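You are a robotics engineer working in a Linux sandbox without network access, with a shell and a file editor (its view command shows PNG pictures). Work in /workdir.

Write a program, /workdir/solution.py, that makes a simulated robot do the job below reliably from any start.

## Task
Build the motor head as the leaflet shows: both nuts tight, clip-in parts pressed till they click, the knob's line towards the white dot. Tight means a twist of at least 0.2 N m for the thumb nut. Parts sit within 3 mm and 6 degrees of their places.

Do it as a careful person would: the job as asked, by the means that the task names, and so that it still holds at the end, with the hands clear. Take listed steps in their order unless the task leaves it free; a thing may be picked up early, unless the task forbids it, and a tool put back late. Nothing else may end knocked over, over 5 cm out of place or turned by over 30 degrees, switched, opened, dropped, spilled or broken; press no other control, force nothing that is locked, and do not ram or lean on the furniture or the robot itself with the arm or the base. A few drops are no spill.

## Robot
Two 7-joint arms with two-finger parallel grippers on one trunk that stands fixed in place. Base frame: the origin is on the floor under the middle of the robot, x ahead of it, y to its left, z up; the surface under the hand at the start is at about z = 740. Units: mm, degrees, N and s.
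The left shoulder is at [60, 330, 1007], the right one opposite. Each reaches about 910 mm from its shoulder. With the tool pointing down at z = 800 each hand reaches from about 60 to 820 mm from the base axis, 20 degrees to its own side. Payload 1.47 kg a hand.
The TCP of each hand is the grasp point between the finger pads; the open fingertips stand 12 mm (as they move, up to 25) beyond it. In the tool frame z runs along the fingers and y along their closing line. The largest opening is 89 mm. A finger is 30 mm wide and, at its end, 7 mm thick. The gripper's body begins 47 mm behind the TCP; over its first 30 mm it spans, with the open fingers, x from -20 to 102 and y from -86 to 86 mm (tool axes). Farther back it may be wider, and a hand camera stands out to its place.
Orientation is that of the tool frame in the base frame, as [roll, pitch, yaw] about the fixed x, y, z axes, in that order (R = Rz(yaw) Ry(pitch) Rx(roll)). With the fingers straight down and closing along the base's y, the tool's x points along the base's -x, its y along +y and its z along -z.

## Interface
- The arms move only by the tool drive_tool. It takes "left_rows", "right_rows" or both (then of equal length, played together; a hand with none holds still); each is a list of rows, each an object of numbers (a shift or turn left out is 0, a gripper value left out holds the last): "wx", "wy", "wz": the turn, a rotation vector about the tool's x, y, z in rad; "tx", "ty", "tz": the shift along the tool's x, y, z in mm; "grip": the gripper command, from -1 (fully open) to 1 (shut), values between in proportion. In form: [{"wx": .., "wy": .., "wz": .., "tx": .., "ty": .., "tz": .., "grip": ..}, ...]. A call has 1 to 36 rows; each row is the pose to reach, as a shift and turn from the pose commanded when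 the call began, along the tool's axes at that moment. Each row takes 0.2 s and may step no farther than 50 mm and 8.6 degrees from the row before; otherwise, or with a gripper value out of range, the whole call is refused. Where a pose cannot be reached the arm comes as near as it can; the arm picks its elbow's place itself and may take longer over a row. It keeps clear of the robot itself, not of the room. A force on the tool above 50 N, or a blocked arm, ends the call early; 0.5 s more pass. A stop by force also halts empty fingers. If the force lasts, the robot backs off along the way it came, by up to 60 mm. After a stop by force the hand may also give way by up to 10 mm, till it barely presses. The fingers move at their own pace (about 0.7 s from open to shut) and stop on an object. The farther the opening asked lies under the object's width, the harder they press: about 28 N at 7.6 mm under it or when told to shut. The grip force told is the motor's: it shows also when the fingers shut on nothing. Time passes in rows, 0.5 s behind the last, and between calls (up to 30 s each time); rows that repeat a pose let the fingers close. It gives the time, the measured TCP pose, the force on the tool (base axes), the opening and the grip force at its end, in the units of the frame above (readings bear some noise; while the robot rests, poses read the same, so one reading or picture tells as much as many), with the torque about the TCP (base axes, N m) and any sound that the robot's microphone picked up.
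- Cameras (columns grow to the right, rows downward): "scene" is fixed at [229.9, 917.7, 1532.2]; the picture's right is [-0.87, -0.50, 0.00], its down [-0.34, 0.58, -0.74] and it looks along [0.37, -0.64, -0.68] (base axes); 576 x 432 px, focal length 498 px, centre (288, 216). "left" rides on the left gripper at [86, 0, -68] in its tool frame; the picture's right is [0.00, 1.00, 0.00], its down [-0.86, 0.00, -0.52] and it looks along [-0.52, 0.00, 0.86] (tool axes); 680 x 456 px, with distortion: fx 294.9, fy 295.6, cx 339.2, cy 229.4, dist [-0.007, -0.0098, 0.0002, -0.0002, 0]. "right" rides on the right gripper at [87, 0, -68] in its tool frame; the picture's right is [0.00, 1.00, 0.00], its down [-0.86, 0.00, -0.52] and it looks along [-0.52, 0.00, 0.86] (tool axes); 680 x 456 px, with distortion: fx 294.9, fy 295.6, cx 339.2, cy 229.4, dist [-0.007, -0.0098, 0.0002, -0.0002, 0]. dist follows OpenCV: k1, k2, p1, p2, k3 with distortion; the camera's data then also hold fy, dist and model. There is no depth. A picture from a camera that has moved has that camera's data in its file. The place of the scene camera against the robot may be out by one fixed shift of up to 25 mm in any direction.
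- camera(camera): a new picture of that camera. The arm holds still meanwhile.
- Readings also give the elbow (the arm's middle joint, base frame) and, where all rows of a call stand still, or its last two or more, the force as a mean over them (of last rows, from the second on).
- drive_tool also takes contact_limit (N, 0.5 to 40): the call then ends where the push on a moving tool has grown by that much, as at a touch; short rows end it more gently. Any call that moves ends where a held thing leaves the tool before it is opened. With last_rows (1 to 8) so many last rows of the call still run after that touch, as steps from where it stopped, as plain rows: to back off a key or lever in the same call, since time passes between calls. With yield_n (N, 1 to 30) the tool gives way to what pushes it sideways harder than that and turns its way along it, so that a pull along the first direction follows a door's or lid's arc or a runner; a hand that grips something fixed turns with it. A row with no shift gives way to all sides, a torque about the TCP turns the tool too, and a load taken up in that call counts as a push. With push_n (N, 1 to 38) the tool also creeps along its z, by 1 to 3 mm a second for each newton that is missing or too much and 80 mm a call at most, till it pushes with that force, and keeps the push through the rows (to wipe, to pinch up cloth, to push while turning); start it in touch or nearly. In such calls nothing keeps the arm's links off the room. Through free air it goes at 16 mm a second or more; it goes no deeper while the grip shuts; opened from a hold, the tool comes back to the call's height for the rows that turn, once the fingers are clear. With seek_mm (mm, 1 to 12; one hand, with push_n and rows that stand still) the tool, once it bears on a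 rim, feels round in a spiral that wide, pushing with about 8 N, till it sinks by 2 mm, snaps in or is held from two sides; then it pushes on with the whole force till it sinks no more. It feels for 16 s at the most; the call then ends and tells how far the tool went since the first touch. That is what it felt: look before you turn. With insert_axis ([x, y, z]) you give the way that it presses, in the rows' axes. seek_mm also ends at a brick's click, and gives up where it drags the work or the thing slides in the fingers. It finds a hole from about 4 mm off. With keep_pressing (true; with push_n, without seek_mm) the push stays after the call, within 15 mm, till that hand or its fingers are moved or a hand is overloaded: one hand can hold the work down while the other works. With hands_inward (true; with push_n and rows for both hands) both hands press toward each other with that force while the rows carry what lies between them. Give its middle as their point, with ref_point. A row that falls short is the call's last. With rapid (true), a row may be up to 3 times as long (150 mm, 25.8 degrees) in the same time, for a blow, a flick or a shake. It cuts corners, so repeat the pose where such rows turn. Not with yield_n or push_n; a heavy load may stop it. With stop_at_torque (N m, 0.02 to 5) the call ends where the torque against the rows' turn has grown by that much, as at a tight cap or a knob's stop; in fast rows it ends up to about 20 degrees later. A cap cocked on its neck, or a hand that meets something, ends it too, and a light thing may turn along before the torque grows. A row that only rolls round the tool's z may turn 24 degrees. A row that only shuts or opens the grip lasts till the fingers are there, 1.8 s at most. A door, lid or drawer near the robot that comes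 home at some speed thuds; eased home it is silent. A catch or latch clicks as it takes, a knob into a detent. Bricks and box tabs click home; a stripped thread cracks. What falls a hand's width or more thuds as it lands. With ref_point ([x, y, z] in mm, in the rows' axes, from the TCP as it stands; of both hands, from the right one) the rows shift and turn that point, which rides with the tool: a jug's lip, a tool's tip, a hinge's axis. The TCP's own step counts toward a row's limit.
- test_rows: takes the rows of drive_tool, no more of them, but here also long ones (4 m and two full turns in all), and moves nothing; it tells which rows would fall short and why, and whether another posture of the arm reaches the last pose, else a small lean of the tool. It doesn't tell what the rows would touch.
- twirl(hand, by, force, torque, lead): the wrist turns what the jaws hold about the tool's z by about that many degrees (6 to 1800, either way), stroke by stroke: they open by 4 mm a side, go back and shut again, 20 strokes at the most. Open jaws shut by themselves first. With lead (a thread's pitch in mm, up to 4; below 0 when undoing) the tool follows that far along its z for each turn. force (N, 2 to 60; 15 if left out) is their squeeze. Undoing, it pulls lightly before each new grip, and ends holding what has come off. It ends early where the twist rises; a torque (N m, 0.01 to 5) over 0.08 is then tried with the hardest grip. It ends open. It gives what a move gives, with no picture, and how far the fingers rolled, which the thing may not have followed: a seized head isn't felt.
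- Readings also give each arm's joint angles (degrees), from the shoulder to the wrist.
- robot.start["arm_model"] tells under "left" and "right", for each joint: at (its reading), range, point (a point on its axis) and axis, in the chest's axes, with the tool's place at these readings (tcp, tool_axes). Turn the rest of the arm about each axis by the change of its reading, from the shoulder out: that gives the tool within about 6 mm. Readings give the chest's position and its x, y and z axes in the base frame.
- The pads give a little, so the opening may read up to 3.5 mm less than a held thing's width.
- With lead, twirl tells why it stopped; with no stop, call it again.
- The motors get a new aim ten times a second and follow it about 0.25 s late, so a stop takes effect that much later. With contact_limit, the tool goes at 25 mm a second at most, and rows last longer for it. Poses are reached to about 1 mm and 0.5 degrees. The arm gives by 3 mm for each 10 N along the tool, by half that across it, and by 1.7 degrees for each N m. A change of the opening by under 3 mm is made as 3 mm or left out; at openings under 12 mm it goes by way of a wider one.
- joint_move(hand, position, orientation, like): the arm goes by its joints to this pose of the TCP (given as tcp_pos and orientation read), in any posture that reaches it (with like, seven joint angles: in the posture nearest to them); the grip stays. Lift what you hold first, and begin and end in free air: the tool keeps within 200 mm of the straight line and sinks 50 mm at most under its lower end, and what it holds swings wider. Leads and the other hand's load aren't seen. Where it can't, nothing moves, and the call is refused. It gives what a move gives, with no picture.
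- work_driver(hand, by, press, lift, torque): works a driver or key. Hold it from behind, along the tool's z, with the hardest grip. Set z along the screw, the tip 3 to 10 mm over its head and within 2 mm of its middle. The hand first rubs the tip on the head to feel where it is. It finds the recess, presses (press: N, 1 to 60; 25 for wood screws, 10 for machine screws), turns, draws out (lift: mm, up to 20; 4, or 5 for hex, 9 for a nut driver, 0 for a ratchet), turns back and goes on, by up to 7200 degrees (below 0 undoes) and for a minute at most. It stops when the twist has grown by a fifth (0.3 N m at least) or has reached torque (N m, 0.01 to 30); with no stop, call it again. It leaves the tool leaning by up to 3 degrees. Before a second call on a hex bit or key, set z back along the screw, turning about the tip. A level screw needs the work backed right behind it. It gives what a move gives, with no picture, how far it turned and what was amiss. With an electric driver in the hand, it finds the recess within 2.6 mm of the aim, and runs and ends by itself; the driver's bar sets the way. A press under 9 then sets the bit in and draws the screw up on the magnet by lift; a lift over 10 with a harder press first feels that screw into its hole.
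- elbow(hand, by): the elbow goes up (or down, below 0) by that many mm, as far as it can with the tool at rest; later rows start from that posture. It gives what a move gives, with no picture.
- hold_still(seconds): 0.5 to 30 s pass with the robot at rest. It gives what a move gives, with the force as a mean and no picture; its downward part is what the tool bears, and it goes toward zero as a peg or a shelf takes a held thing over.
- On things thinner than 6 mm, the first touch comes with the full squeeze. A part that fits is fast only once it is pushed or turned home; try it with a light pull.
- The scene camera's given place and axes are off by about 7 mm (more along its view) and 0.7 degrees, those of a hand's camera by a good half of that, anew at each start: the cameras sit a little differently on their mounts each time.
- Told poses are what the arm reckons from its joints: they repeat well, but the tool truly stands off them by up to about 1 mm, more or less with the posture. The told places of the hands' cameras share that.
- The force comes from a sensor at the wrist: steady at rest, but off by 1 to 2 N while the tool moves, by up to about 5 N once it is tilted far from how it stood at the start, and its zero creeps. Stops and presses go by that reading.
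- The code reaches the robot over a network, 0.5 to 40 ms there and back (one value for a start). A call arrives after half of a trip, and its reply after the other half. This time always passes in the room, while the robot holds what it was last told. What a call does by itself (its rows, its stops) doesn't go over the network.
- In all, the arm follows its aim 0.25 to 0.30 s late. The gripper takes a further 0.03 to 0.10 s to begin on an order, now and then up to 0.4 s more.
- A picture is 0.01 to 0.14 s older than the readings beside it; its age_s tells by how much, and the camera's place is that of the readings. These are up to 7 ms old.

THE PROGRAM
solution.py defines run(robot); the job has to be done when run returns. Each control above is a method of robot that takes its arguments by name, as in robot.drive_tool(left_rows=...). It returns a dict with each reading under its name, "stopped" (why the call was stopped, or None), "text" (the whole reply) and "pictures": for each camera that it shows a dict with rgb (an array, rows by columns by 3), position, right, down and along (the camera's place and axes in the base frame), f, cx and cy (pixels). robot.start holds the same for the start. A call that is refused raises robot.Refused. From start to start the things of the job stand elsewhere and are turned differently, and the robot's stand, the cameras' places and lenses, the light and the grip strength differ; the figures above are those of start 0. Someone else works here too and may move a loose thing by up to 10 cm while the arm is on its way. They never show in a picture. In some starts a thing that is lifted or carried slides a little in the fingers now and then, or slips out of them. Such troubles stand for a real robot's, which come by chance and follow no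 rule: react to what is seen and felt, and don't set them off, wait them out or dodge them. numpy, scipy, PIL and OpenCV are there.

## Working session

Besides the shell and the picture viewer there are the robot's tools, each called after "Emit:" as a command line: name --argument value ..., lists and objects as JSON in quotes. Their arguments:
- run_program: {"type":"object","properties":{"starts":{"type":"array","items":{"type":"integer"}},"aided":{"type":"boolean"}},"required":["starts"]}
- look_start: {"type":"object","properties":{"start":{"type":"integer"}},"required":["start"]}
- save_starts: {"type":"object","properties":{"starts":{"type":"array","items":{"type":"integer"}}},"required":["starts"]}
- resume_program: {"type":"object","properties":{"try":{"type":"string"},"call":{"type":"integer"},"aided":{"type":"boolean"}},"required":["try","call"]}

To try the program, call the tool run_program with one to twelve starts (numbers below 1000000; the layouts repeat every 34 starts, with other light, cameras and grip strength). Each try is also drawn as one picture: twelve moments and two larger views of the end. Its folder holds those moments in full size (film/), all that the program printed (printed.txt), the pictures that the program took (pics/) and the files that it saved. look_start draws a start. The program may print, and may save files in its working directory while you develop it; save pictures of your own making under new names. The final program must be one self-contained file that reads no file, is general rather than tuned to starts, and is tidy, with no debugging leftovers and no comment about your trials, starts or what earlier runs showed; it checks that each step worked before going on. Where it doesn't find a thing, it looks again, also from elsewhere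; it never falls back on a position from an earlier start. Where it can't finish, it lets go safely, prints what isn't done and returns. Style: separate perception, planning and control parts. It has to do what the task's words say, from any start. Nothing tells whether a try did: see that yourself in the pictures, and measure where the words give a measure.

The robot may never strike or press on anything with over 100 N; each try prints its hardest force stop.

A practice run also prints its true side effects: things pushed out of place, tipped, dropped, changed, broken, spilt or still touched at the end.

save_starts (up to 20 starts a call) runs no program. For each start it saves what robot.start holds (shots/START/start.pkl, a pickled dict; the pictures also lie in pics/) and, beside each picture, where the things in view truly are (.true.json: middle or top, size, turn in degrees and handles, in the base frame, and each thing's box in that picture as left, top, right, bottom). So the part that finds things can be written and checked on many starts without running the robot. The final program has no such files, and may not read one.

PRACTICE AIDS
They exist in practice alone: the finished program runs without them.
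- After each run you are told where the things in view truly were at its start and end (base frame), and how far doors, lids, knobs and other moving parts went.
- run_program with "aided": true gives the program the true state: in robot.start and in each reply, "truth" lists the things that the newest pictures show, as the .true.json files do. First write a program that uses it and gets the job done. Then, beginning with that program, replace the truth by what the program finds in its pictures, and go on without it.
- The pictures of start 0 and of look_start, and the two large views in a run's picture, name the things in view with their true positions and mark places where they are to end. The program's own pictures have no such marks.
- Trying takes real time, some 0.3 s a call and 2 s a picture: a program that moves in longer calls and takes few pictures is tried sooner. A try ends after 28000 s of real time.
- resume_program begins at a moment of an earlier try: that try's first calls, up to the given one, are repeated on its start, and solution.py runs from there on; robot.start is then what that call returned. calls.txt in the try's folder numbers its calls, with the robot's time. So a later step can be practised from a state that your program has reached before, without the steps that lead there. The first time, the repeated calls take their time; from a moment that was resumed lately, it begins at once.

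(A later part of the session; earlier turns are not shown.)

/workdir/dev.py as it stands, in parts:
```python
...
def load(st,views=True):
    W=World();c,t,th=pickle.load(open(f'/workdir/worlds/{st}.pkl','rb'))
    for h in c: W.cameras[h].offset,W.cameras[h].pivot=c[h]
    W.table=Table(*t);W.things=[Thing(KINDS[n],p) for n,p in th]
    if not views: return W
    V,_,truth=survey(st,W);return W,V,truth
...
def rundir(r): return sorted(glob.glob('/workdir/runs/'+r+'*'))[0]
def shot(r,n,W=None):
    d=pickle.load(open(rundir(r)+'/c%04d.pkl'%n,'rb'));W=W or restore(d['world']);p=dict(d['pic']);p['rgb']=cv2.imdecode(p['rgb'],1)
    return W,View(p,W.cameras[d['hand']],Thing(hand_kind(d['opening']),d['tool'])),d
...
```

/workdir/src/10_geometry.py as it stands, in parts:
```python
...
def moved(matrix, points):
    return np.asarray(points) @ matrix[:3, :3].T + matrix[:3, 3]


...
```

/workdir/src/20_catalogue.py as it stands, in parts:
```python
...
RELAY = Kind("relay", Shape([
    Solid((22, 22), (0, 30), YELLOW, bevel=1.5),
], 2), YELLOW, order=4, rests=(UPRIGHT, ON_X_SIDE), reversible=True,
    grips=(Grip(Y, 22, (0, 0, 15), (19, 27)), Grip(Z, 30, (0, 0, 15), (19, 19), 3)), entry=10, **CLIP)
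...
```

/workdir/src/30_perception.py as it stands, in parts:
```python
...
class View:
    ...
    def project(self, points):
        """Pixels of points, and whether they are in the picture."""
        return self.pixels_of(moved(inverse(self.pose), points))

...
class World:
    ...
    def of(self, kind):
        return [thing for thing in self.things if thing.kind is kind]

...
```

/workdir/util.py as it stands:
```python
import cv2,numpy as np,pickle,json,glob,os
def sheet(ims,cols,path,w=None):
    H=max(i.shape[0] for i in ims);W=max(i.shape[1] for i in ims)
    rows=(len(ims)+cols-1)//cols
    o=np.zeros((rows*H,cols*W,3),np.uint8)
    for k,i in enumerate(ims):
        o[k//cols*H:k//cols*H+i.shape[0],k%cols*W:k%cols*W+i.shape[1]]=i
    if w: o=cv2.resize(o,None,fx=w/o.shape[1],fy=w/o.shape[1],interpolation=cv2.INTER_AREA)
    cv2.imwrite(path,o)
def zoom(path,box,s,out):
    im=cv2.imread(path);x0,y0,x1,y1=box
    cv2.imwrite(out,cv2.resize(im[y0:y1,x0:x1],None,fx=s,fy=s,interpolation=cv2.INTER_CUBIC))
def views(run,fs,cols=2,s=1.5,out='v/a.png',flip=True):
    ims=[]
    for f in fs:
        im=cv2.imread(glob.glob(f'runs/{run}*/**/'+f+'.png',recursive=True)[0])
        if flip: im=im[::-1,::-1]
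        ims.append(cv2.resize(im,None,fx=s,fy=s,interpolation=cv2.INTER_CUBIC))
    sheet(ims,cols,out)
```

```bash
cd /workdir && grep -n "^class \|^def \|^    def " src/30_perception.py && sed -n '/^class World/,$p' src/30_perception.py
```

```text
11:def likelihoods():
32:def hue_saturation_value(image):
37:def label_colours(image, table_tone):
52:class Camera:
59:class View:
62:    def __init__(self, picture, camera, hand):
83:    def pose(self):
87:    def eye(self):
90:    def project(self, points):
94:    def pixels_of(self, local):
99:    def rays(self, low, high):
105:    def stage(self, things, table):
117:    def paint(self, thing):
136:    def cell(self, pixels):
140:    def hidden(self, pixels, ranges, thing=None):
145:    def gain(self, colour, pixels):
150:    def sample(self, pixels):
156:class Table:
161:    def inset(self, points):
166:def ground_grid(low, high, spacing, height):
171:def find_table(views):
191:def find_edges(view, thing, reach):
232:def fit_edges(things, views, freedom=PLANAR, reaches=(3, 2, 1.5, 1, 1), camera_freedom=FIXED):
265:def calibrate_by_fingers(views):
279:    def mean_at(layer, samples):
290:def colour_samples(kind, count=160):
301:def colour_gain(kind, poses, views, count=160):
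322:def colour_votes(kind, views, points):
333:def likely_spots(kind, views, low, high, count):
353:def sliding(stride):
358:def tumbling(stride):
363:def climb(kind, views, starts, moves):
365:    def nudged(poses, amounts):
380:def face_pointer(thing, views):
398:class Finding:
407:    def quality(self):
412:    def weight(self):
416:    def credible(self):
420:    def sure(self):
424:def judge(thing, views, rare=False, freedom=PLANAR, reaches=(4, 3, 2, 1.5, 1)):
433:def best_turned(thing, views):
440:def loosened(finding, views):
451:def overlap(thing, others):
457:def examine(kind, views, spot, rare):
473:def search(kind, views, others, low, high, places=(), count=5):
487:def search_aloft(kind, views, others, low, high):
504:def apparent_area(thing, view):
511:def outline_change(view, before, after):
522:class World:
525:    def __init__(self):
529:    def of(self, kind):
532:    def others(self, *left_out):
535:    def stage(self, views, *left_out):
539:    def berths(self, kind, places):
543:    def missing(self):
547:    def add(self, thing, views):
554:    def lose(self, thing):
558:    def find(self, kinds, views, strict=True):
569:    def calibrate(self, views, reaches):
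574:    def survey(self, views):
593:    def loose(self):
597:    def built(self):
601:    def base(self):
605:    def place(self, thing, new_pose):
611:    def track(self, thing, views):
629:    def gone(self, view):
640:    def showing(self, thing, views):
645:    def review(self, views):
661:    def refind(self, kind, views, spot):
675:    def seen_in_hand(self, part, view):
class World:
    """What is known of the table and the things on it."""

    def __init__(self):
        self.cameras = {"left": Camera(), "right": Camera()}
        self.table, self.things, self.seats, self.lost = None, [], {}, []

    def of(self, kind):
        return [thing for thing in self.things if thing.kind is kind]

    def others(self, *left_out):
        return [thing for thing in self.things if thing not in left_out]

    def stage(self, views, *left_out):
        for view in views:
            view.stage(self.others(*left_out), self.table)

    def berths(self, kind, places):
        """Those of some places that take a kind: the thing that each belongs to, and the place in its frame."""
        return [(base, place) for taken, base_kind, place in places if taken is kind for base in self.of(base_kind)]

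    def missing(self):
        wanted = LANDMARKS + SMALL_PARTS
        return [kind for k, kind in enumerate(wanted) if wanted[:k + 1].count(kind) > len(self.of(kind))]

    def add(self, thing, views):
        found = [thing] + ([Thing(LEAFLET_FOOT, thing.pose @ FOOT_UNDER_LEAFLET)] if thing.kind is LEAFLET else [])
        self.things += found
        self.lost = self.lost if thing.kind in self.missing() else [t for t in self.lost if t.kind is not thing.kind]
        for view, new in itertools.product(views, found):
            view.paint(new)

    def lose(self, thing):
        self.things.remove(thing)
        self.lost.append(thing)

    def find(self, kinds, views, strict=True):
        """Looks for kinds all over the table and adds those that it finds."""
        self.stage(views)
        low, high = self.table.low, np.minimum(self.table.high, (FARTHEST, np.inf))
        for kind in kinds:
            nests = [rack.pose @ place for rack, place in self.berths(kind, NESTS)]
            finding = search(kind, views, self.things, low, high, nests, 2 if kind.shape.radius > 100 else 5)
            trace("find", kind.name, finding)
            if finding and (finding.credible or not strict):
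                self.add(finding.thing, views)

    def calibrate(self, views, reaches):
        self.stage(views)
        sharp = [thing for thing in self.things if thing.kind not in (LEAFLET, LEAFLET_FOOT, MOTOR)]
        fit_edges(sharp, views, PLANAR, reaches, np.diag([0.15, 0.15, 0.15, 0.008, 0.008, 0.008]))

    def survey(self, views):
        """Finds the table and all things, and how the cameras sit, from pictures of the whole table."""
        for camera in self.cameras.values():
            calibrate_by_fingers([view for view in views if view.camera is camera])
        self.things = []
        self.stage(views)
        self.table = find_table(views)
        self.find(LANDMARKS, views, strict=False)
        self.calibrate(views, (4, 3, 2, 1.5, 1))
        leaflets, self.things = self.of(LEAFLET), []
        self.stage(views)
        for leaflet in leaflets:
            starts = [shift(x, y) @ leaflet.pose for x, y in itertools.product((-12, 12), (-24, 0, 24))]
            fits = [judge(Thing(LEAFLET, start), views, reaches=WIDE) for start in starts]
            self.add(max(fits, key=lambda f: f.support).thing, views)
        self.find(self.missing(), views)
        self.calibrate(views, (1.5, 1))
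        self.review(views)

    def loose(self):
        """The parts that are yet to be fitted."""
        return [thing for thing in self.things if thing.kind.grips and thing not in self.seats]

    def built(self):
        """The deck and what has been fitted to it."""
        return [*self.of(DECK), *self.seats]

    def base(self):
        """The thing by which the whole of what has been built is followed, as a list of one or none."""
        return [thing for thing in self.built() if thing.kind in (DECK, COVER)][-1:]

    def place(self, thing, new_pose):
        """Notes a thing's pose. The deck, and the cover on it, take along all that has been built."""
        change = new_pose @ inverse(thing.pose)
        for other in self.built() if thing in self.built() and thing.kind in (DECK, COVER) else [thing]:
            other.pose = change @ other.pose

    def track(self, thing, views):
        """Fits a thing to fresh pictures near its known place; False if they show that it isn't there."""
        self.stage(views, thing)
        kind = thing.kind
        usual = np.diag([3, 3, 0, 0, 0, 2 / kind.shape.radius if thing in self.loose() else 0.002])
        best = judge(Thing(kind, thing.pose), views, freedom=usual, reaches=(5, 3, 2, 1.5, 1, 1))
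        if best.edges < 20:
            return True
        if best.support < 0.7:
            starts = thing.pose, climb(kind, views, [thing.pose], sliding(5))
            other = max((judge(Thing(kind, start), views, reaches=WIDE) for start in starts), key=lambda f: f.support)
            best = other if other.support > best.support + 0.08 else best
        trace("track", thing, best, views)
        if best.support + 0.05 * np.clip(best.quality, 0, 4) < 0.62:
            return False
        self.place(thing, best.thing.pose)
        return True

    def gone(self, view):
        """The things in whose places a picture shows the bare table."""
        self.stage([view])
        bare, gone = view.colours == TABLE, []
        for thing in self.base() + self.loose():
            core = ndimage.binary_erosion((view.owner == id(thing)) & (view.shown < TABLE), iterations=2)
            trace("gone", thing, core.sum(), bare[core].sum())
            if bare[core].sum() > max(0.35 * core.sum(), 8):
                gone.append(thing)
        return gone

    def showing(self, thing, views):
        """The pictures that should show a good part of a thing."""
        self.stage(views, *(self.seats if thing.kind is DECK else ()))
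        return [view for view in views if (view.owner == id(thing)).sum() > 0.25 * apparent_area(thing, view)]

    def review(self, views):
        """Checks all things against fresh pictures, and looks in them for those that have gone."""
        for base in self.base():
            seen, known = self.showing(base, views), base.pose
            if len(seen) > 1 and not self.track(base, seen):
                self.stage(seen, *self.built())
                starts = [shift(x, y) @ known for x, y in itertools.product(range(-80, 81, 40), repeat=2)]
                self.place(base, climb(base.kind, seen, starts, sliding(15)))
                if not self.track(base, seen):
                    self.place(base, known)
        for thing in self.loose():
            seen = self.showing(thing, views)
            if len(seen) > 1 and not self.track(thing, seen):
                self.lose(thing)
        self.find(self.missing(), views)

    def refind(self, kind, views, spot):
        """Looks for a missing kind about a spot: on the table, in or over its seats, and on top of other things."""
        self.stage(views)
        low, high = spot[:2] - 170, spot[:2] + 170
        places = [base.pose @ shift(z=height) @ place for base, place in self.berths(kind, NESTS + STEPS)
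                  for height in np.arange(0, kind.entry, 2)]
        best = search(kind, views, self.things, low, high, places)
        if best is None or not best.sure:
            aloft = search_aloft(kind, views, self.things, low, high)
            best = aloft if best is None or aloft and aloft.weight > 1.1 * best.weight else best
        trace("refind", kind.name, best, views)
        if best and best.credible:
            self.add(best.thing, views)

    def seen_in_hand(self, part, view):
        """The part as a picture shows it between the fingers, where it can only slide and turn in the pads' plane."""
        self.stage([view], part)
        kind, closing = part.kind, view.hand.pose[:3, 1]
        across = unit(np.cross(closing, part.centre - view.eye))
        axes = np.kron(np.eye(2), np.stack([across, closing, np.cross(across, closing)], 1))
        freedom = axes @ np.diag([2, 0.4, 2 * (kind.shape.radius > 60), 0.004, 0.05, 0.004])
        if kind.order == 1 and kind.grips[0].headings > 1:
            freedom[3:, 5] = 0.05 * part.pose[:3, 2]
        moves = (axes * (2, 0, 0, 0, 0.2, 0)).T[[0, 4]]
        slid = climb(kind, [view], twisted(part.pose, np.array([(0, 0), (0, 1), (0, -1)]) @ moves, part.centre), moves)
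        kept = judge(Thing(kind, part.pose), [view], freedom=freedom)
        other = max((judge(Thing(kind, start), [view], freedom=1.5 * freedom, reaches=WIDE)
                     for start in (part.pose, slid)), key=lambda f: f.support)
        trace("hand", part, kept, other, view)
        return other if other.support > kept.support + 0.15 and other.gain > kept.gain else kept
```

```bash
cd /workdir && cat lg.sh; cat sm.py | head -50; W=170 ./lg.sh 023_start39 4 | head -70
```

```text
#!/bin/bash
# lg.sh RUN STEP [grep-pattern]: the log of one step
f=$(ls -d /workdir/runs/$1*|head -1)/log.txt
awk -v s="$2" '/^STEP/{on=($2==s)} on' $f | grep -E "${3:-^ ?[A-Za-z]}" | cut -c1-${W:-170}
"""sm.py RUN [steps]: one line per step"""
import sys,re,glob
for d in sorted(glob.glob('/workdir/runs/'+sys.argv[1]+'*')):
    print('==',d[-11:]);want=[int(a) for a in sys.argv[2:]]
    for blk in open(d+'/log.txt').read().split('STEP ')[1:]:
        L=blk.split('\n');n=int(L[0].split()[0])
        if want and n not in want: continue
        o=[]
        for l in L:
            f=lambda s:[float(x) for x in re.findall(r'-?\d+\.?\d*',s)]
            if l.startswith('TRANSFER'): o.append('T'+re.search(r'(left|right) tilt (\S+)',l)[1][0]+re.search(r'tilt (\S+)',l)[1]+('' if 'table' in l else '*'))
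            elif l.startswith(' peck'): o.append('%.1f'%f(l.split(' at ')[1])[2])
            elif l.startswith(' lowered'): o.append('low%.1f'%f(l)[-1])
            elif l.startswith(' felt'): o.append('f%.1f'%f(l)[-1])
            elif l.startswith(' lies'): o.append('lies%.1f/%.1f'%tuple(f(l)[-2:]))
            elif l.startswith(' drag'): o.append('DRAG')
            elif l.startswith('SETBACK'): o.append('<'+' '.join(l.split()[2:-2][-6:])[:40]+'>')
            elif l.startswith(' TRUE'): o.append('TRUE'+re.sub(r'\s+',' ',l[l.index('in deck')+7:l.index('model')]))
            elif l.startswith('Traceback'): o.append('CRASH')
            if 'heard' in l: o.append('('+re.search(r'heard: *([a-z ,]+)',l)[1].strip()+')')
        print(n,L[0].split(' call')[0].split()[-1],' '.join(o)[:420])
STEP 4 relay call 280 sim 562 cpu 90
 plan relay 33.3
TRANSFER relay [ 493.73 -245.88  751.  ] lean 90 right tilt 0>0 w30 to table [ 487.5  -287.99  751.  ]
 track relay q5.9 s0.91 d[0.16 0.66 0.  ] r[-0.    0.    0.12] i061_relay
 track relay q6.3 s0.76 d[-0.14  0.12  0.  ] r[-0.   -0.   -0.15] i062_relay
 set down 0.0
TRANSFER relay [ 480. -275.  751.] lean 90 right tilt 60>30 w22 to deck
 track relay q5.4 s0.80 d[ 0.09 -0.77  0.  ] r[-0.   -0.    0.06] i063_relay
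 track relay q6.2 s0.81 d[0.24 0.27 0.  ] r[-0.   -0.   -0.18] i064_relay
 track deck q3.9 s0.75 d[ 0.23  0.39 -0.  ] r[0.   0.   0.04] i065_deck
 hand relay q6.1 s0.78 d[ 0.16 -0.14  0.14] r[ 0.01  1.3  -0.02]; q6.2 s0.83 d[ 0.15 -0.16  0.13] r[ 0.03  1.47 -0.04]; i066_hand
 hold relay change 0.06 s0.78 q6.1 dw0.0
 HELD relay true-model in tool [ 0.5 -0.1  0.7] tilt 0/180 yaw -91.0/89.9
 track deck q4.1 s0.67 d[-0.25 -0.99  0.  ] r[0.   0.   0.08] i067_deck
 hand relay q6.5 s0.83 d[ 0.33 -0.12  0.29] r[ 0.01  0.9  -0.02]; q6.5 s0.83 d[ 0.34 -0.13  0.3 ] r[ 0.01  1.02 -0.02]; i068_hand
 hold relay change 0.23 s0.83 q6.5 dw0.0
 HELD relay true-model in tool [1.1 0.8 0.7] tilt 0/180 yaw -90.0/90.0
 peck relay aim [0. 0.] at [ 1.29 -0.13  7.96] gap 0.0
 peck relay aim [-1.  0.] at [ 0.79 -0.33  8.26] gap 0.0
 peck relay aim [-0.5   1.25] at [0.39 0.17 8.96] gap 0.0
 peck relay aim [-0.   -1.75] at [-0.21 -1.53  9.76] gap 0.0
 peck relay aim [1.5 1. ] at [ 1.09 -0.03  8.16] gap 0.0
 peck relay aim [-1.75  0.25] at [-1.71 -0.23 10.46] gap 0.0
 peck relay aim [ 1.75 -1.  ] at [ 1.49 -0.63  9.46] gap 0.0
 peck relay aim [0.75 1.75] at [1.29 0.17 7.96] gap 0.0
 peck relay aim [0. 2.] at [1.09 0.17 8.56] gap 0.0
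 peck relay aim [-0.75  2.  ] at [0.99 0.57 9.06] gap 0.0
 peck relay aim [2.25 1.5 ] at [2.7  1.57 9.76] gap 0.0
 peck relay aim [-1.25  1.75] at [-0.5   1.57 10.66] gap 0.0
 peck relay aim [ 2.5 -0. ] at [2.99 0.47 8.86] gap 0.0
 peck relay aim [ 1.   -1.75] at [ 1.79 -2.23 10.36] gap 0.0
 peck relay aim [1.  2.5] at [2.29 1.17 8.06] gap 0.0
 peck relay aim [0.5  2.75] at [1.3  2.67 9.76] gap 0.0
 peck relay aim [-1.25 -1.25] at [-0.11 -1.43 10.76] gap 0.0
 peck relay aim [ 2.75 -0.75] at [ 3.59 -0.04  9.96] gap 0.0
 peck relay aim [-0.25  2.5 ] at [2.   1.77 8.56] gap 0.0
 peck relay aim [-0.5   2.75] at [1.4  1.97 9.36] gap 0.0
 peck relay aim [-2.    1.25] at [-2.81  0.78 10.96] gap 0.0
 peck relay aim [2.  0.5] at [1.79 1.17 9.26] gap 0.0
SETBACK the relay didn't go into its place call 366
 set down 0.5
 track deck q4.6 s0.79 d[-1.17  0.79  0.  ] r[ 0.    0.   -0.25] i069_deck
 track gasket q5.6 s0.85 d[-0.06 -1.66  0.  ] r[ 0.  0. -0.] i070_gasket
 track handle q1.6 s0.60 d[-0.66  0.82  0.  ] r[0.   0.   0.06] i071_handle
 track exhaust filter q4.9 s0.84 d[-0.31 -0.38  0.  ] r[ 0.    0.   -0.84] i072_exhaust_filter
 track motor q3.6 s0.75 d[-1.1   1.38 -0.  ] r[ 0.    0.   -0.45] i073_motor
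 track silencer q3.4 s0.79 d[-0.67 -1.72  0.  ] r[ 0.    0.   -1.28] i074_silencer
 track silencer q3.2 s0.80 d[-0.52 -1.85 -0.  ] r[ 0.    0.   -1.46] i075_silencer
 track thumb nut q5.6 s0.93 d[0.14 0.92 0.  ] r[0. 0. 0.] i076_thumb_nut
 track thumb nut q5.1 s0.93 d[-0.29  1.84  0.  ] r[0. 0. 0.] i077_thumb_nut
 track rocker q4.3 s0.82 d[-0.4  -0.34  0.  ] r[ 0.   0.  -1.9] i078_rocker
 track pilot lens q5.1 s0.85 d[-0.43  0.4   0.  ] r[-0.    0.   -1.05] i079_pilot_lens
TRANSFER relay [515. 435. 751.] lean 90 left tilt 60>30 w22 to deck
 track relay q5.3 s0.77 d[-0.64 -0.52  0.  ] r[0.   0.   0.85] i080_relay
 track relay q6.3 s0.81 d[0.02 0.21 0.  ] r[ 0.    0.   -0.22] i081_relay
 track deck q3.9 s0.75 d[-0.17 -1.    0.  ] r[ 0.    0.   -0.13] i082_deck
 hand relay q6.0 s0.72 d[ 0.11 -0.02  0.09] r[ 0.   -1.07 -0.  ]; q6.1 s0.76 d[ 0.17 -0.03  0.14] r[ 0.   -1.82 -0.  ]; i083_hand
 hold relay change 0.03 s0.72 q6.0 dw0.0
 HELD relay true-model in tool [-0.4 -0.6  0. ] tilt 0/180 yaw -90.0/90.1
 track deck q4.1 s0.68 d[0.24 0.2  0.  ] r[0.   0.   0.07] i084_deck
 hand relay q6.3 s0.76 d[ 0.19 -0.19  0.16] r[ 0.02  1.04 -0.03]; q6.3 s0.76 d[ 0.19 -0.23  0.16] r[ 0.04  1.16 -0.05]; i085_hand
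 hold relay change 0.23 s0.76 q6.3 dw0.0
 HELD relay true-model in tool [-0.2 -0.9  1.2] tilt 0/180 yaw -90.0/89.6
 peck relay aim [0. 0.] at [ 0.67 -0.05  8.06] gap 0.0
 peck relay aim [-1.   0.5] at [-1.73  0.04 10.76] gap 0.0
 peck relay aim [ 0.5  -1.25] at [ 0.47 -0.95  9.76] gap 0.0
 peck relay aim [1. 1.] at [ 0.77 -0.35  8.26] gap 0.0
 peck relay aim [0.24 1.5 ] at [0.57 0.25 8.66] gap 0.0
 peck relay aim [-0.26  2.  ] at [-0.44  1.15  9.66] gap 0.0
 peck relay aim [ 2.   -0.24] at [ 1.57 -0.05  7.86] gap 0.0
```

```bash
cd /workdir && ./py sm.py 023_start36; ./py sm.py 023_start39;  ./py sm.py 023_start45
```

```text
== 023_start36
0 post Tl50>30* 1.3 low0.9 f1.3 (snap) f-0.2 TRUE [-144. 0. 2.5] yaw -30.0 tilt 0.0 
1 post Tl35>45* <post has slid in the fingers> Tl35>45* 12.3 13.0 12.0 2.3 low2.1 f1.2 (snap) f-0.2 TRUE [144. -0. 2.5] yaw -165.0 tilt 0.0 
2 board Tr0>0 Tl60>30* 1.5 low1.5 f1.2 (snap) f0.1 TRUE [ -0. -86. 8.] yaw 0.0 tilt 0.0 
3 capacitor Tr0>0 Tl30>60* 7.2 low3.1 f4.0 (snap) f-0.3 TRUE [-62. -62. 8.] yaw -165.0 tilt 0.0 
4 relay Tr15>15 Tr60>30 Tl15>15* 9.1 8.9 10.2 0.3 low0.3 f-0.0 f-0.2 f-0.1 <relay hasn't clicked> f-0.0 f-0.1 f-0.2 TRUE [ 62. -62. 8.] yaw -180.0 tilt 180.0 
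5 silencer Tl15>15* -0.3 low-0.3 f-0.4 TRUE [-86. 0. 8.] yaw -180.0 tilt 0.0 
6 silencer Tr30>30* -0.1 low-0.1 f0.2 TRUE [85. 1. 8.] yaw 0.0 tilt 0.0 
7 filter Tl0>0* 18.1 10.4 low0.2 f-0.3 TRUE [ 0. 87. 8.] yaw 0.0 tilt 0.0 
8 gasket Tr15>15 Tl0>0* Tl0>0* 0.4 low0.4 lies0.9/0.0 TRUE [-1. -1. 11.] yaw 151.0 tilt 2.0 
9 motor Tl15>15* 0.6 low0.6 f-3.3 f-3.2 f-3.3 <motor hasn't clicked> f-3.2 f-3.3 f-3.2 TRUE [ 1. -1. 17.8] yaw 0.0 tilt 0.0 
10 mount Tl0>0* <mount slipped out of the fingers> TRUE [ -0. -1. 123.5] yaw 61.0 tilt 3.0  Tl3>15* 7.1 low-0.4 f9.1 <pose is now the measured one> Tl1>15* -2.2 low-2.2 f-2.9 TRUE [ 1. -0. 116.5] yaw 150.0 tilt 0.0 
11 cover Tl15>15* -0.7 low-0.7 lies0.5/0.0 TRUE [0. 1. 8.8] yaw 0.0 tilt 0.0 
12 nut Tl0>0* 5.5 low5.5 f-0.4 TRUE [-61. 61. 140.] yaw 171.0 tilt 0.0 
13 nut Tl0>0* 14.4 15.6 14.4 6.2 low6.2 f-0.3 TRUE [ 61. 61. 140.] yaw 154.0 tilt 0.0 
14 lens Tl0>0 Tr0>90* 9.2 4.1 low1.1 f1.9 (snap) f1.2 TRUE [ -0. -77. 128.8] yaw -94.0 tilt 0.0 
15 rocker Tl0>0* 13.7 14.9 5.5 low5.5 f2.0 (snap) f0.6 TRUE [-42. -59. 125.5] yaw 0.0 tilt 0.0 
16 knob Tl0>0* 9.3 9.7 11.1 9.2 10.3 0.5 low0.5 f0.5 (snap) f-0.8 lies0.4/2.2 TRUE [ 44. -57. 140.1] yaw -3.0 tilt 0.0 
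17 pad Tl0>0* 8.5 low8.5 f-0.9 TRUE [ 0. 1. 139.5] yaw -176.0 tilt 0.0 
18 cap Tl0>0* 6.3 low1.9 f0.1 (snap) f-1.2 TRUE [ 0. 1. 146.5] yaw -111.0 tilt 0.0 
19 handle Tr60>30* 2.1 low1.6 f-5.7 <handle isn't seated> Tl10>60 Tl0>0* <handle has been moved> Tl30>60* 1.9 low1.9 f2.3 (snap) f1.2 TRUE [ 0. 1. 132.2] yaw -180.0 tilt 0.0 
== 023_start39
0 post Tl35>45* 11.6 11.8 12.0 0.9 low0.9 f1.5 (snap) f0.2 TRUE [-144. 0. 2.5] yaw 166.0 tilt 0.0 
1 post Tl35>45* 9.7 0.7 low0.7 f1.4 (snap) f0.2 TRUE [144. -0. 2.5] yaw -32.0 tilt 0.0 
2 board Tr15>15 Tl60>30* 1.8 low1.6 f1.3 (snap) f0.2 TRUE [ -0. -86. 8.] yaw 0.0 tilt 0.0 
3 capacitor Tl15>15 Tl15>75* 0.6 low0.6 f0.1 f0.2 f-0.0 <capacitor hasn't clicked> f0.1 f-0.0 f0.1 TRUE [-62. -62. 8.] yaw -165.0 tilt 180.0 
4 relay Tr0>0 Tr60>30* 8.0 8.3 9.0 9.8 8.2 10.5 9.5 8.0 8.6 9.1 9.8 10.7 8.9 10.4 8.1 9.8 10.8 10.0 8.6 9.4 11.0 9.3 <relay didn't go into its place> Tl60>30* 8.1 10.8 9.8 8.3 8.7 9.7 7.9 8.3 10.9 9.9 8.4 9.7 9.3 10.9 9.7 10.7 9.6 9.7 10.6 10.4 8.4 8.8 <relay didn't go into its place> Tl15>15* 7.3 10.0 6.9 9.0 9.4 7.3 7.3 9.8 7.4 9.8 9.1 8.2 7.2 7.6 7.4 9.9 9.7 9.0 9.3 9.8 7.1 7.6 <relay didn't go into its place> Tl15>15* 9.
== 023_start45
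0 post Tl35>45* <post has slid in the fingers> Tl35>45* 2.1 low2.0 f2.3 (snap) f1.4 TRUE [-144. 0. 2.5] yaw -165.0 tilt 0.0 
1 post Tl20>60* 2.2 low1.9 f2.6 (snap) f1.5 TRUE [144. -0. 2.5] yaw -60.0 tilt 0.0 
2 board Tl15>15 Tl60>30* 8.9 9.7 8.2 1.3 low1.3 f2.4 (snap) f1.2 TRUE [ -0. -86. 8.] yaw 0.0 tilt 0.0 
3 capacitor Tl15>75* 9.7 low5.6 f6.0 (snap) f2.0 TRUE [-62. -62. 9.] yaw -166.0 tilt 1.0 
4 relay Tl15>15* 8.1 9.7 7.8 7.6 8.7 9.8 7.1 7.1 8.8 8.8 9.0 7.9 9.8 7.0 7.4 9.8 8.8 7.2 7.9 9.5 8.8 9.0 <relay didn't go into its place> Tl15>15* <cover has been moved> Tl15>15* <cover has been moved> Tl15>15* 7.7 9.4 7.7 8.1 9.8 9.3 8.0 7.5 7.7 9.5 10.0 8.4 8.1 10.1 9.9 7.8 9.4 7.7 9.4 8.0 9.9 7.9 <relay didn't go into its place> Tl15>15* 7.7 10.0 7.8 9.4 7.9 8.0 8.0 9.3 9.8 7.7 9.5 7.9 9.0 10.2 9.0 10.2 9.2 9.8 10.2 7.7 8
```

```bash
cd /workdir && cat > /tmp/tt.py <<'E'
import json,glob,collections
c=collections.defaultdict(list)
for s in range(34):
    seen={}
    for f in glob.glob(f'shots/{s}/pics/*.true.json'):
        d=json.load(open(f)); d=d['things'] if isinstance(d,dict) else d
        for x in d: seen[(x['name'],tuple(x.get('centre') or x.get('top')))]=x
    for (n,_),x in seen.items(): c[n].append(round(x.get('tilt',-1)))
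for n,v in c.items(): print(n,dict(collections.Counter(v)))
E
./py /tmp/tt.py; ls runs/023_start39/*relay* | head -20; cat m.py; sed -n 1,60p dev.py
```

```text
head deck {0: 34}
motor gasket {0: 34}
built motor {0: 34}
motor mount {0: 34}
exhaust filter {0: 34}
head cover {0: 34}
air filter pad {0: 34}
silencer block {0: 68}
cord post {80: 54, 84: 2, 0: 9, 90: 1, 98: 1, 112: 1}
speed board {0: 7, 90: 27}
round capacitor {90: 31, 0: 3}
square relay {90: 33, 0: 1}
thumb nut {0: 67}
red rocker {0: 1}
runs/023_start39/i013_relay.jpg
runs/023_start39/i061_relay.jpg
runs/023_start39/i062_relay.jpg
runs/023_start39/i063_relay.jpg
runs/023_start39/i064_relay.jpg
runs/023_start39/i080_relay.jpg
runs/023_start39/i081_relay.jpg
runs/023_start39/i093_relay.jpg
runs/023_start39/i099_relay.jpg
runs/023_start39/i100_relay.jpg
runs/023_start39/i111_relay.jpg
runs/023_start39/i112_relay.jpg
runs/023_start39/i124_relay.jpg
runs/023_start39/i129_relay.jpg
runs/023_start39/i130_relay.jpg
runs/023_start39/i145_relay.jpg
runs/023_start39/i146_relay.jpg
runs/023_start39/i162_relay.jpg
runs/023_start39/i163_relay.jpg
runs/023_start39/i180_relay.jpg
import sys,glob,cv2
from util import sheet
r=sorted(glob.glob('/workdir/runs/'+sys.argv[1]+'*'))[0]
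ims=[]
for n in sys.argv[2:]:
    f=glob.glob(r+'/i%03d_*'%int(n))[0];im=cv2.resize(cv2.imread(f),None,fx=.62,fy=.62,interpolation=cv2.INTER_AREA);cv2.putText(im,f.split('/')[-1],(3,14),0,.5,(255,255,255));ims.append(im)
sheet(ims,min(len(ims),3) if len(ims)!=4 else 2,'v/a.png')
"""dev: loads src modules + helpers"""
import os;os.environ['OMP_NUM_THREADS']='1';os.environ['OPENBLAS_NUM_THREADS']='1'
import glob,pickle,time,sys
LOG=[]
def trace(*a): LOG.append(a)
for _f in sorted(glob.glob('/workdir/src/*.py')): exec(compile(open(_f).read(),_f,'exec'))
from util import sheet
cv2.setNumThreads(1)
np.set_printoptions(precision=2,suppress=True,linewidth=170)
NAMES={'head deck':DECK,'motor gasket':GASKET,'built motor':MOTOR,'motor mount':MOUNT,'exhaust filter':FILTER,'head cover':COVER,'air filter pad':PAD,'silencer block':SILENCER,'cord post':POST,'speed board':BOARD,'round capacitor':CAPACITOR,'square relay':RELAY,'thumb nut':NUT,'red rocker':ROCKER,'pilot lens':LAMP,'speed knob':KNOB}
def survey(start,W=None):
    mounts=(W or World()).cameras;V=[]
    for f in sorted(glob.glob(f'/workdir/runs/01[234]_start{start}/s??.pkl')):
        p=pickle.load(open(f,'rb'));V.append(View(p,mounts[p['hand']],Thing(hand_kind(round(p['width'])),pose(p['tool'][1],p['tool'][0]))))
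    return V,mounts,p['truth']
def overlay(v,things,s=1.5,hand=False):
    im=cv2.resize(v.image.astype(np.uint8)[...,::-1],None,fx=s,fy=s,interpolation=cv2.INTER_CUBIC)
    for t in list(things)+([v.hand] if hand else []):
        f=find_edges(v,t,1)
        if f is None: continue
        for p in (v.project(f[0])[0]+.5)*s-.5: cv2.circle(im,(int(p[0]*8),int(p[1]*8)),5,(255,255,0),-1,cv2.LINE_AA,3)
    return im
def crop(v,t,size=300,things=None):
    uv=v.project(moved(t.pose,t.kind.shape.hull))[0];lo,hi=uv.min(0),uv.max(0);c=(lo+hi)/2;h=min((hi-lo).max()*.62+4,340)
    M=np.array([[2*h/size,0,c[0]-h],[0,2*h/size,c[1]-h]],'f');im=cv2.warpAffine(v.image.astype(np.uint8),M,(size,size),flags=cv2.INTER_CUBIC|cv2.WARP_INVERSE_MAP)[...,::-1].copy()
    for tt in things or [t]:
        f=find_edges(v,tt,1)
        if f is not None:
            for p in (v.project(f[0])[0]-c+h)*size/2/h: cv2.circle(im,(int(p[0]*8),int(p[1]*8)),6,(255,255,0),-1,cv2.LINE_AA,3)
    return im
KINDS={k.name:k for k in list(globals().values()) if isinstance(k,Kind)}
def load(st,views=True):
    W=World();c,t,th=pickle.load(open(f'/workdir/worlds/{st}.pkl','rb'))
    for h in c: W.cameras[h].offset,W.cameras[h].pivot=c[h]
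    W.table=Table(*t);W.things=[Thing(KINDS[n],p) for n,p in th]
    if not views: return W
    V,_,truth=survey(st,W);return W,V,truth
def best_views(V,p,n=3,thing=None):
    c=[v for v in V if v.project(np.array(p,float))[1] and v.owner[v.cell(v.project(np.array(p,float))[0])]!=id(v.hand)]
    return sorted(c,key=lambda v:np.linalg.norm(v.eye-p))[:n]
def restore(d):
    W=World()
    for h,c in d['cams'].items(): W.cameras[h].offset,W.cameras[h].pivot,W.cameras[h].table_tone=c
    if d['table']: W.table=Table(*d['table'])
    for n,p,s in d['things']:
        W.things.append(Thing(KINDS[n],p))
        if s is not None: W.seats[W.things[-1]]=s
    return W
def rundir(r): return sorted(glob.glob('/workdir/runs/'+r+'*'))[0]
def shot(r,n,W=None):
    d=pickle.load(open(rundir(r)+'/c%04d.pkl'%n,'rb'));W=W or restore(d['world']);p=dict(d['pic']);p['rgb']=cv2.imdecode(p['rgb'],1)
    return W,View(p,W.cameras[d['hand']],Thing(hand_kind(d['opening']),d['tool'])),d
def step(r,n): return restore(pickle.load(open(rundir(r)+'/step%02d.pkl'%n,'rb')))
def first_views(r,W):
    return [shot(r,int(f[-8:-4]),W)[1] for f in sorted(glob.glob(rundir(r)+'/c0*.pkl'))[:13]]
```

```bash
cd /workdir && cat > /tmp/rl.py <<'E'
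from dev import *
ims=[]
for run in ('023_start39','023_start36','023_start45','023_start38'):
    L=open(rundir(run)+'/log.txt').read()
    import re
    blk=L.split('STEP 4 ')[1].split('STEP 5')[0]
    ns=[int(n) for n in re.findall(r'#(\d+) camera',blk)][:14]
    c=0
    for n in ns:
        W,v,d=shot(run,n)
        for t in W.of(RELAY):
            if np.linalg.norm(t.centre-v.eye)<200 and c<6:
                uv=v.project(moved(t.pose,t.kind.shape.hull))[0];lo,hi=uv.min(0),uv.max(0);cc=(lo+hi)/2;h=(hi-lo).max()*.7;size=240
                M=np.array([[2*h/size,0,cc[0]-h],[0,2*h/size,cc[1]-h]],'f')
                ims.append(cv2.warpAffine(v.image.astype(np.uint8),M,(size,size),flags=cv2.INTER_CUBIC|cv2.WARP_INVERSE_MAP)[...,::-1].copy());c+=1
sheet(ims,6,'v/a.png')
E
./py /tmp/rl.py
```

```text
(no output)
```

View /workdir/v/a.png

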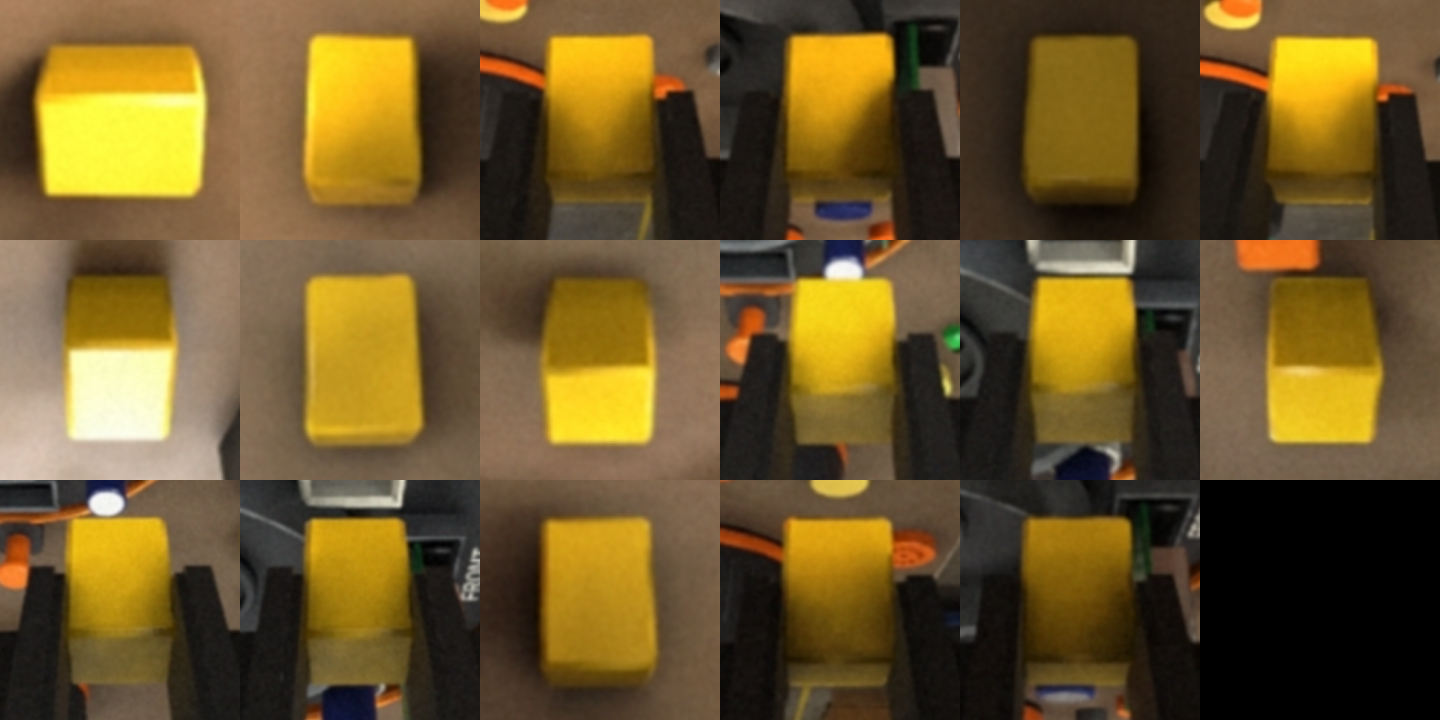

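```bash
cd /workdir && W=230 ./lg.sh 023_start45 3 '.' | awk '/peck/{p=1} p' | head -40; echo; W=230 ./lg.sh 023_start36 10 '.' | grep -v "track\|hand\|camera" | awk '/peck/{p=1} p' | head -60 | cut -c1-200
```

```text
 peck capacitor aim [0. 0.] at [-0.08 -0.1   9.66] gap 0.1
  #230 465s l drive 12r tx=-12.15 tz=3.26 contact_limit=12 p[539.4 211.5 790.1] F[0.2 0.4 0.7] w22.1 STOP 
 lowered capacitor 5.56
  #231 466s l drive 2r grip=0.28  p[539.4 211.5 790.1] F[-0.1  0.6  0.5] w32.0  
  #232 468s l drive 6r tx=24.15 tz=-6.47  p[539.8 211.8 814.9] F[-0.2  0.5  0. ] w32.0  
  #233 470s l drive 9r tx=140.47 ty=-0.47 tz=-37.78  p[539.7 211.6 960.2] F[-0.7  0.5  0.6] w32.0  
  #234 472s l drive 2r grip=1.00  p[539.8 211.6 960.1] F[-0.5  0.3  0.5] w0.0  
  #235 474s l joint dq1 p[522.8 191.7 960.8] F[-0.4  0.5  0.1] w0.0  
  #236 475s l joint dq0 p[544.9 192.  945.4] F[-0.6  0.6 -0.4] w0.0  
  #237 480s l drive 24r tz=109.00 contact_limit=6 p[544.5 191.9 836.5] F[-0.6  0.7  0.3] w0.0  
  #238 483s l drive 21r tz=24.00 contact_limit=3 p[544.6 192.  824.2] F[-0.8  0.4  0.4] w0.0 STOP 
 felt capacitor 5.98 False
  #239 485s l drive 4r tz=3.50  p[545.1 191.7 824.2] F[-3.   1.1  5.8] w0.0  
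  #240 486s l drive 5r tx=0.49 ty=0.31 tz=4.30  p[545.3 190.5 824. ] F[-3.5  0.8 13.1] w0.0  
  #241 488s l drive 5r tx=0.63 ty=0.27 tz=4.15  p[545.3 190.6 820. ] F[-3.8  1.  13.5] w0.0  heard: snap
  #242 489s l drive 5r tx=-1.11 ty=-0.58 tz=-13.95  p[544.6 191.4 826.1] F[-0.8  0.5 -0.1] w0.0  
  #243 492s l drive 13r tz=13.98 contact_limit=3 p[544.9 191.5 820.2] F[-0.6  1.1  0.3] w0.0 STOP 
 felt capacitor 1.98 True
  #244 493s l drive 5r tz=-20.00  p[544.6 191.7 840.3] F[-0.7  0.8 -0.4] w0.0  
  #245 495s l drive 7r tx=0.07 ty=-0.12 tz=-105.06  p[544.4 192.  945.2] F[-0.4  0.4  0. ] w0.0  
 TRUE capacitor [544. 192. 772.] in deck [-62. -62.   9.] yaw -166.0 tilt 1.0 model off [ 0.6 -0.2 -1. ]

 peck motor mount aim [0. 0.] at [ 0.19 -0.14  7.08] gap 0.0
  #673 1341s l drive 12r tx=3.39 tz=12.64 contact_limit=12 p[656.2 228.1 885.7] F[-2.3  0.2  6.6] w42.3  
 lowered motor mount -0.42
  #674 1343s l drive 2r grip=-0.17  p[656.1 228.  885.7] F[0.1 0.  0. ] w51.9  
  #675 1344s l drive 6r tx=-6.47 tz=-24.15  p[655.9 228.7 905.5] F[-0.1  0.2  0. ] w51.9  
  #676 1346s l drive 3r tx=-10.63 tz=-39.68  p[655.8 228.7 947. ] F[ 0.1 -0.1  0. ] w51.9  
  #677 1347s l drive 2r grip=0.30  p[655.9 228.7 947.1] F[ 0.  -0.1 -0.1] w31.2  
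  #678 1348s l joint dq1 p[656.2 227.1 945.7] F[-0.1  0.   0.1] w31.2  
  #679 1350s l drive 7r tz=28.00 contact_limit=6 p[656.2 227.8 917.7] F[0.  0.  0.2] w30.9  
  #680 1353s l drive 22r tz=24.50 contact_limit=3 p[656.8 228.  908.2] F[0.3 0.3 0.8] w31.2 STOP 
 felt motor mount 9.13 False
  #681 1354s l drive 4r tz=3.50  p[657.4 228.1 907.1] F[1.7 0.8 3.3] w31.5  
  #682 1356s l drive 6r tx=0.07 ty=-0.37 tz=5.75  p[657.8 228.5 906.7] F[-2.6  2.  11.2] w31.5  
  #683 1358s l drive 6r tx=-0.73 ty=0.42 tz=5.30  p[657.9 228.4 906.5] F[-4.5  1.8 17.9] w32.4  
  #684 1359s l drive 6r tx=-0.92 ty=0.85 tz=5.45  p[657.5 228.1 905.8] F[-4.7  0.9 24.1] w33.6  
  #685 1361s l drive 4r tx=-0.75 ty=1.01 tz=3.35  p[657.  228.6 905.6] F[-4.2  1.9 26.9] w33.9  
 DIFF motor mount [656. 227. 872.] in deck [  3.   -0.  124.5] yaw -16.0 tilt 17.0 model off [ 0.2  0.7 -5. ]
  #688 1364s l drive 4r ty=0.03 tz=-15.00  p[656.2 228.4 924.5] F[0.  0.1 0. ] w30.9  
  #689 1365s l drive 2r tx=-0.35 ty=-0.16 tz=-21.01  p[656.  228.8 945.7] F[-0.2  0.   0.1] w31.2  
  #690 1366s l drive 2r grip=-1.00  p[655.9 228.9 945.4] F[-0.2  0.   0.1] w88.8  
  #691 1370s l joint dq3 p[642.1 265.2 962.4] F[-0.2 -0.1  0. ] w88.8  
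  #693 1372s l joint dq1 p[581.9 146.7 937.3] F[0.1 0.  0.1] w88.8  
  #695 1374s l joint dq0 p[695.1 181.9 956.8] F[ 0.  -0.2 -0.4] w88.8  
 find motor mount None
 refind motor mount q6.1 s0.75 [656.46 226.22 870.55] lean 14 i162_refind
TRANSFER motor mount [656.46 226.22 870.55] lean 14 left tilt 1>15 w42 to motor
  #697 1387s l joint dq1 p[656.6 226.6 933.1] F[-0.1 -0.3 -0.1] w88.8  
  #699 1389s l drive 3r tx=-0.27 ty=0.33 tz=7.52 contact_limit=6 p[656.4 226.8 925.8] F[-0.1 -0.1  0.2] w88.8  
  #701 1390s l drive 2r grip=-0.17  p[656.5 226.8 926. ] F[ 0.  -0.1  0.1] w51.9  
  #702 1391s l drive 2r tx=0.25 ty=-0.03 wz=0.03  p[656.5 226.8 926. ] F[ 0.  -0.2  0.2] w51.9  
  #703 1393s l drive 9r tx=-0.45 ty=0.03 tz=36.00 contact_limit=5 p[656.2 226.2 889.5] F[-0.1 -0.1  0.1] w51.9  
  #704 1395s l drive 5r tx=-0.05 tz=4.00 contact_limit=5 p[656.4 226.  885.8] F[-0.2 -0.2  0.3] w51.9  
  #705 1396s l drive 2r grip=0.10  p[656.8 226.2 886.1] F[1.4 0.  0.5] w42.3  
  #706 1398s l drive 5r tx=0.25 ty=-0.02 tz=-20.00  p[656.5 226.2 906. ] F[ 0.   0.  -0.1] w42.3  
  #707 1399s l drive 3r tx=0.66 ty=-0.37 tz=-43.35  p[656.7 225.5 949.1] F[-0.2 -0.1  0. ] w42.3  
  #708 1403s l joint dq0 p[656.5 223.7 947.8] F[ 0.  -0.2 -0.2] w42.3  
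 hold motor mount change 0.86 s0.58 q5.6 dw0.0
 HELD motor mount true-model in tool [-0.1 -0.5 -1.4] tilt 3/0 yaw 60.0/164.9
  #711 1406s l drive 7r tx=-5.45 ty=-0.01 tz=25.74 contact_limit=6 p[656.4 225.  921.8] F[ 0.2 -0.2 -0.1] w42.3  
 hold motor mount change 0.62 s0.58 q5.6 dw0.0
 HELD motor mount true-model in tool [ 0.5 -0.4 -1.2] tilt 3/0 yaw 60.0/164.9
  #714 1407s l drive 2r tx=-1.07 ty=-0.09 tz=4.89  p[656.6 225.1 916.6] F[ 0.1 -0.3 -0.1] w42.3  
  #715 1409s l drive 6r tx=-3.62 tz=13.52 contact_limit=4 p[656.5 225.1 902.3] F[ 0.2 -0.2  0. ] w42.3  
  #716 1413s l drive 21r tx=-6.08 tz=22.70 contact_limit=4 p[656.7 225.6 879.9] F[ 0.2 -0.1  0.6] w42.3  
 peck motor mount aim [0. 0.] at [-0.37  0.28 -2.17] gap 0.0
 lowered motor mount -2.17
  #717 1414s l drive 2r grip=-0.17  p[656.5 225.6 879.9] F[ 0.1 -0.3 -0.1] w51.9  
  #718 1416s l drive 6r tx=6.47 tz=-24.15  p[656.8 225.4 904.1] F[-0.1 -0.3 -0.2] w51.9  
  #719 1418s l drive 3r tx=11.15 ty=0.38 tz=-40.94  p[657.3 225.6 947. ] F[-0.1 -0.2 -0.1] w51.9  
  #720 1419s l drive 2r grip=0.30  p[657.3 225.7 946.8] F[-0.1 -0.2 -0.1] w31.2  
  #721 1420s l joint dq1 p[656.  228.6 945.3] F[-0.2 -0.4 -0.2] w31.2  
  #722 1422s l drive 7r tz=28.00 contact_limit=6 p[656.6 228.8 917.4] F[0.1 0.1 0.1] w31.2  
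  #723 1427s l drive 22r tz=24.50 contact_limit=3 p[656.8 228.8 896.2] F[-0.1 -0.2  0.6] w31.2 STOP 
 felt motor mount -2.87 False
  #724 1428s l drive 5r tz=-20.00  p[656.6 228.8 916.3] F[ 0.1 -0.2 -0.1] w31.2  
  #725 1430s l drive 3r tx=-0.29 ty=0.12 tz=-29.47  p[656.9 228.9 945.8] F[-0.2 -0.3 -0.1] w31.2  
 TRUE motor mount [656. 229. 864.] in deck [  1.   -0.  116.5] yaw 150.0 tilt 0.0 model off [0.4 0.1 3. ]
```

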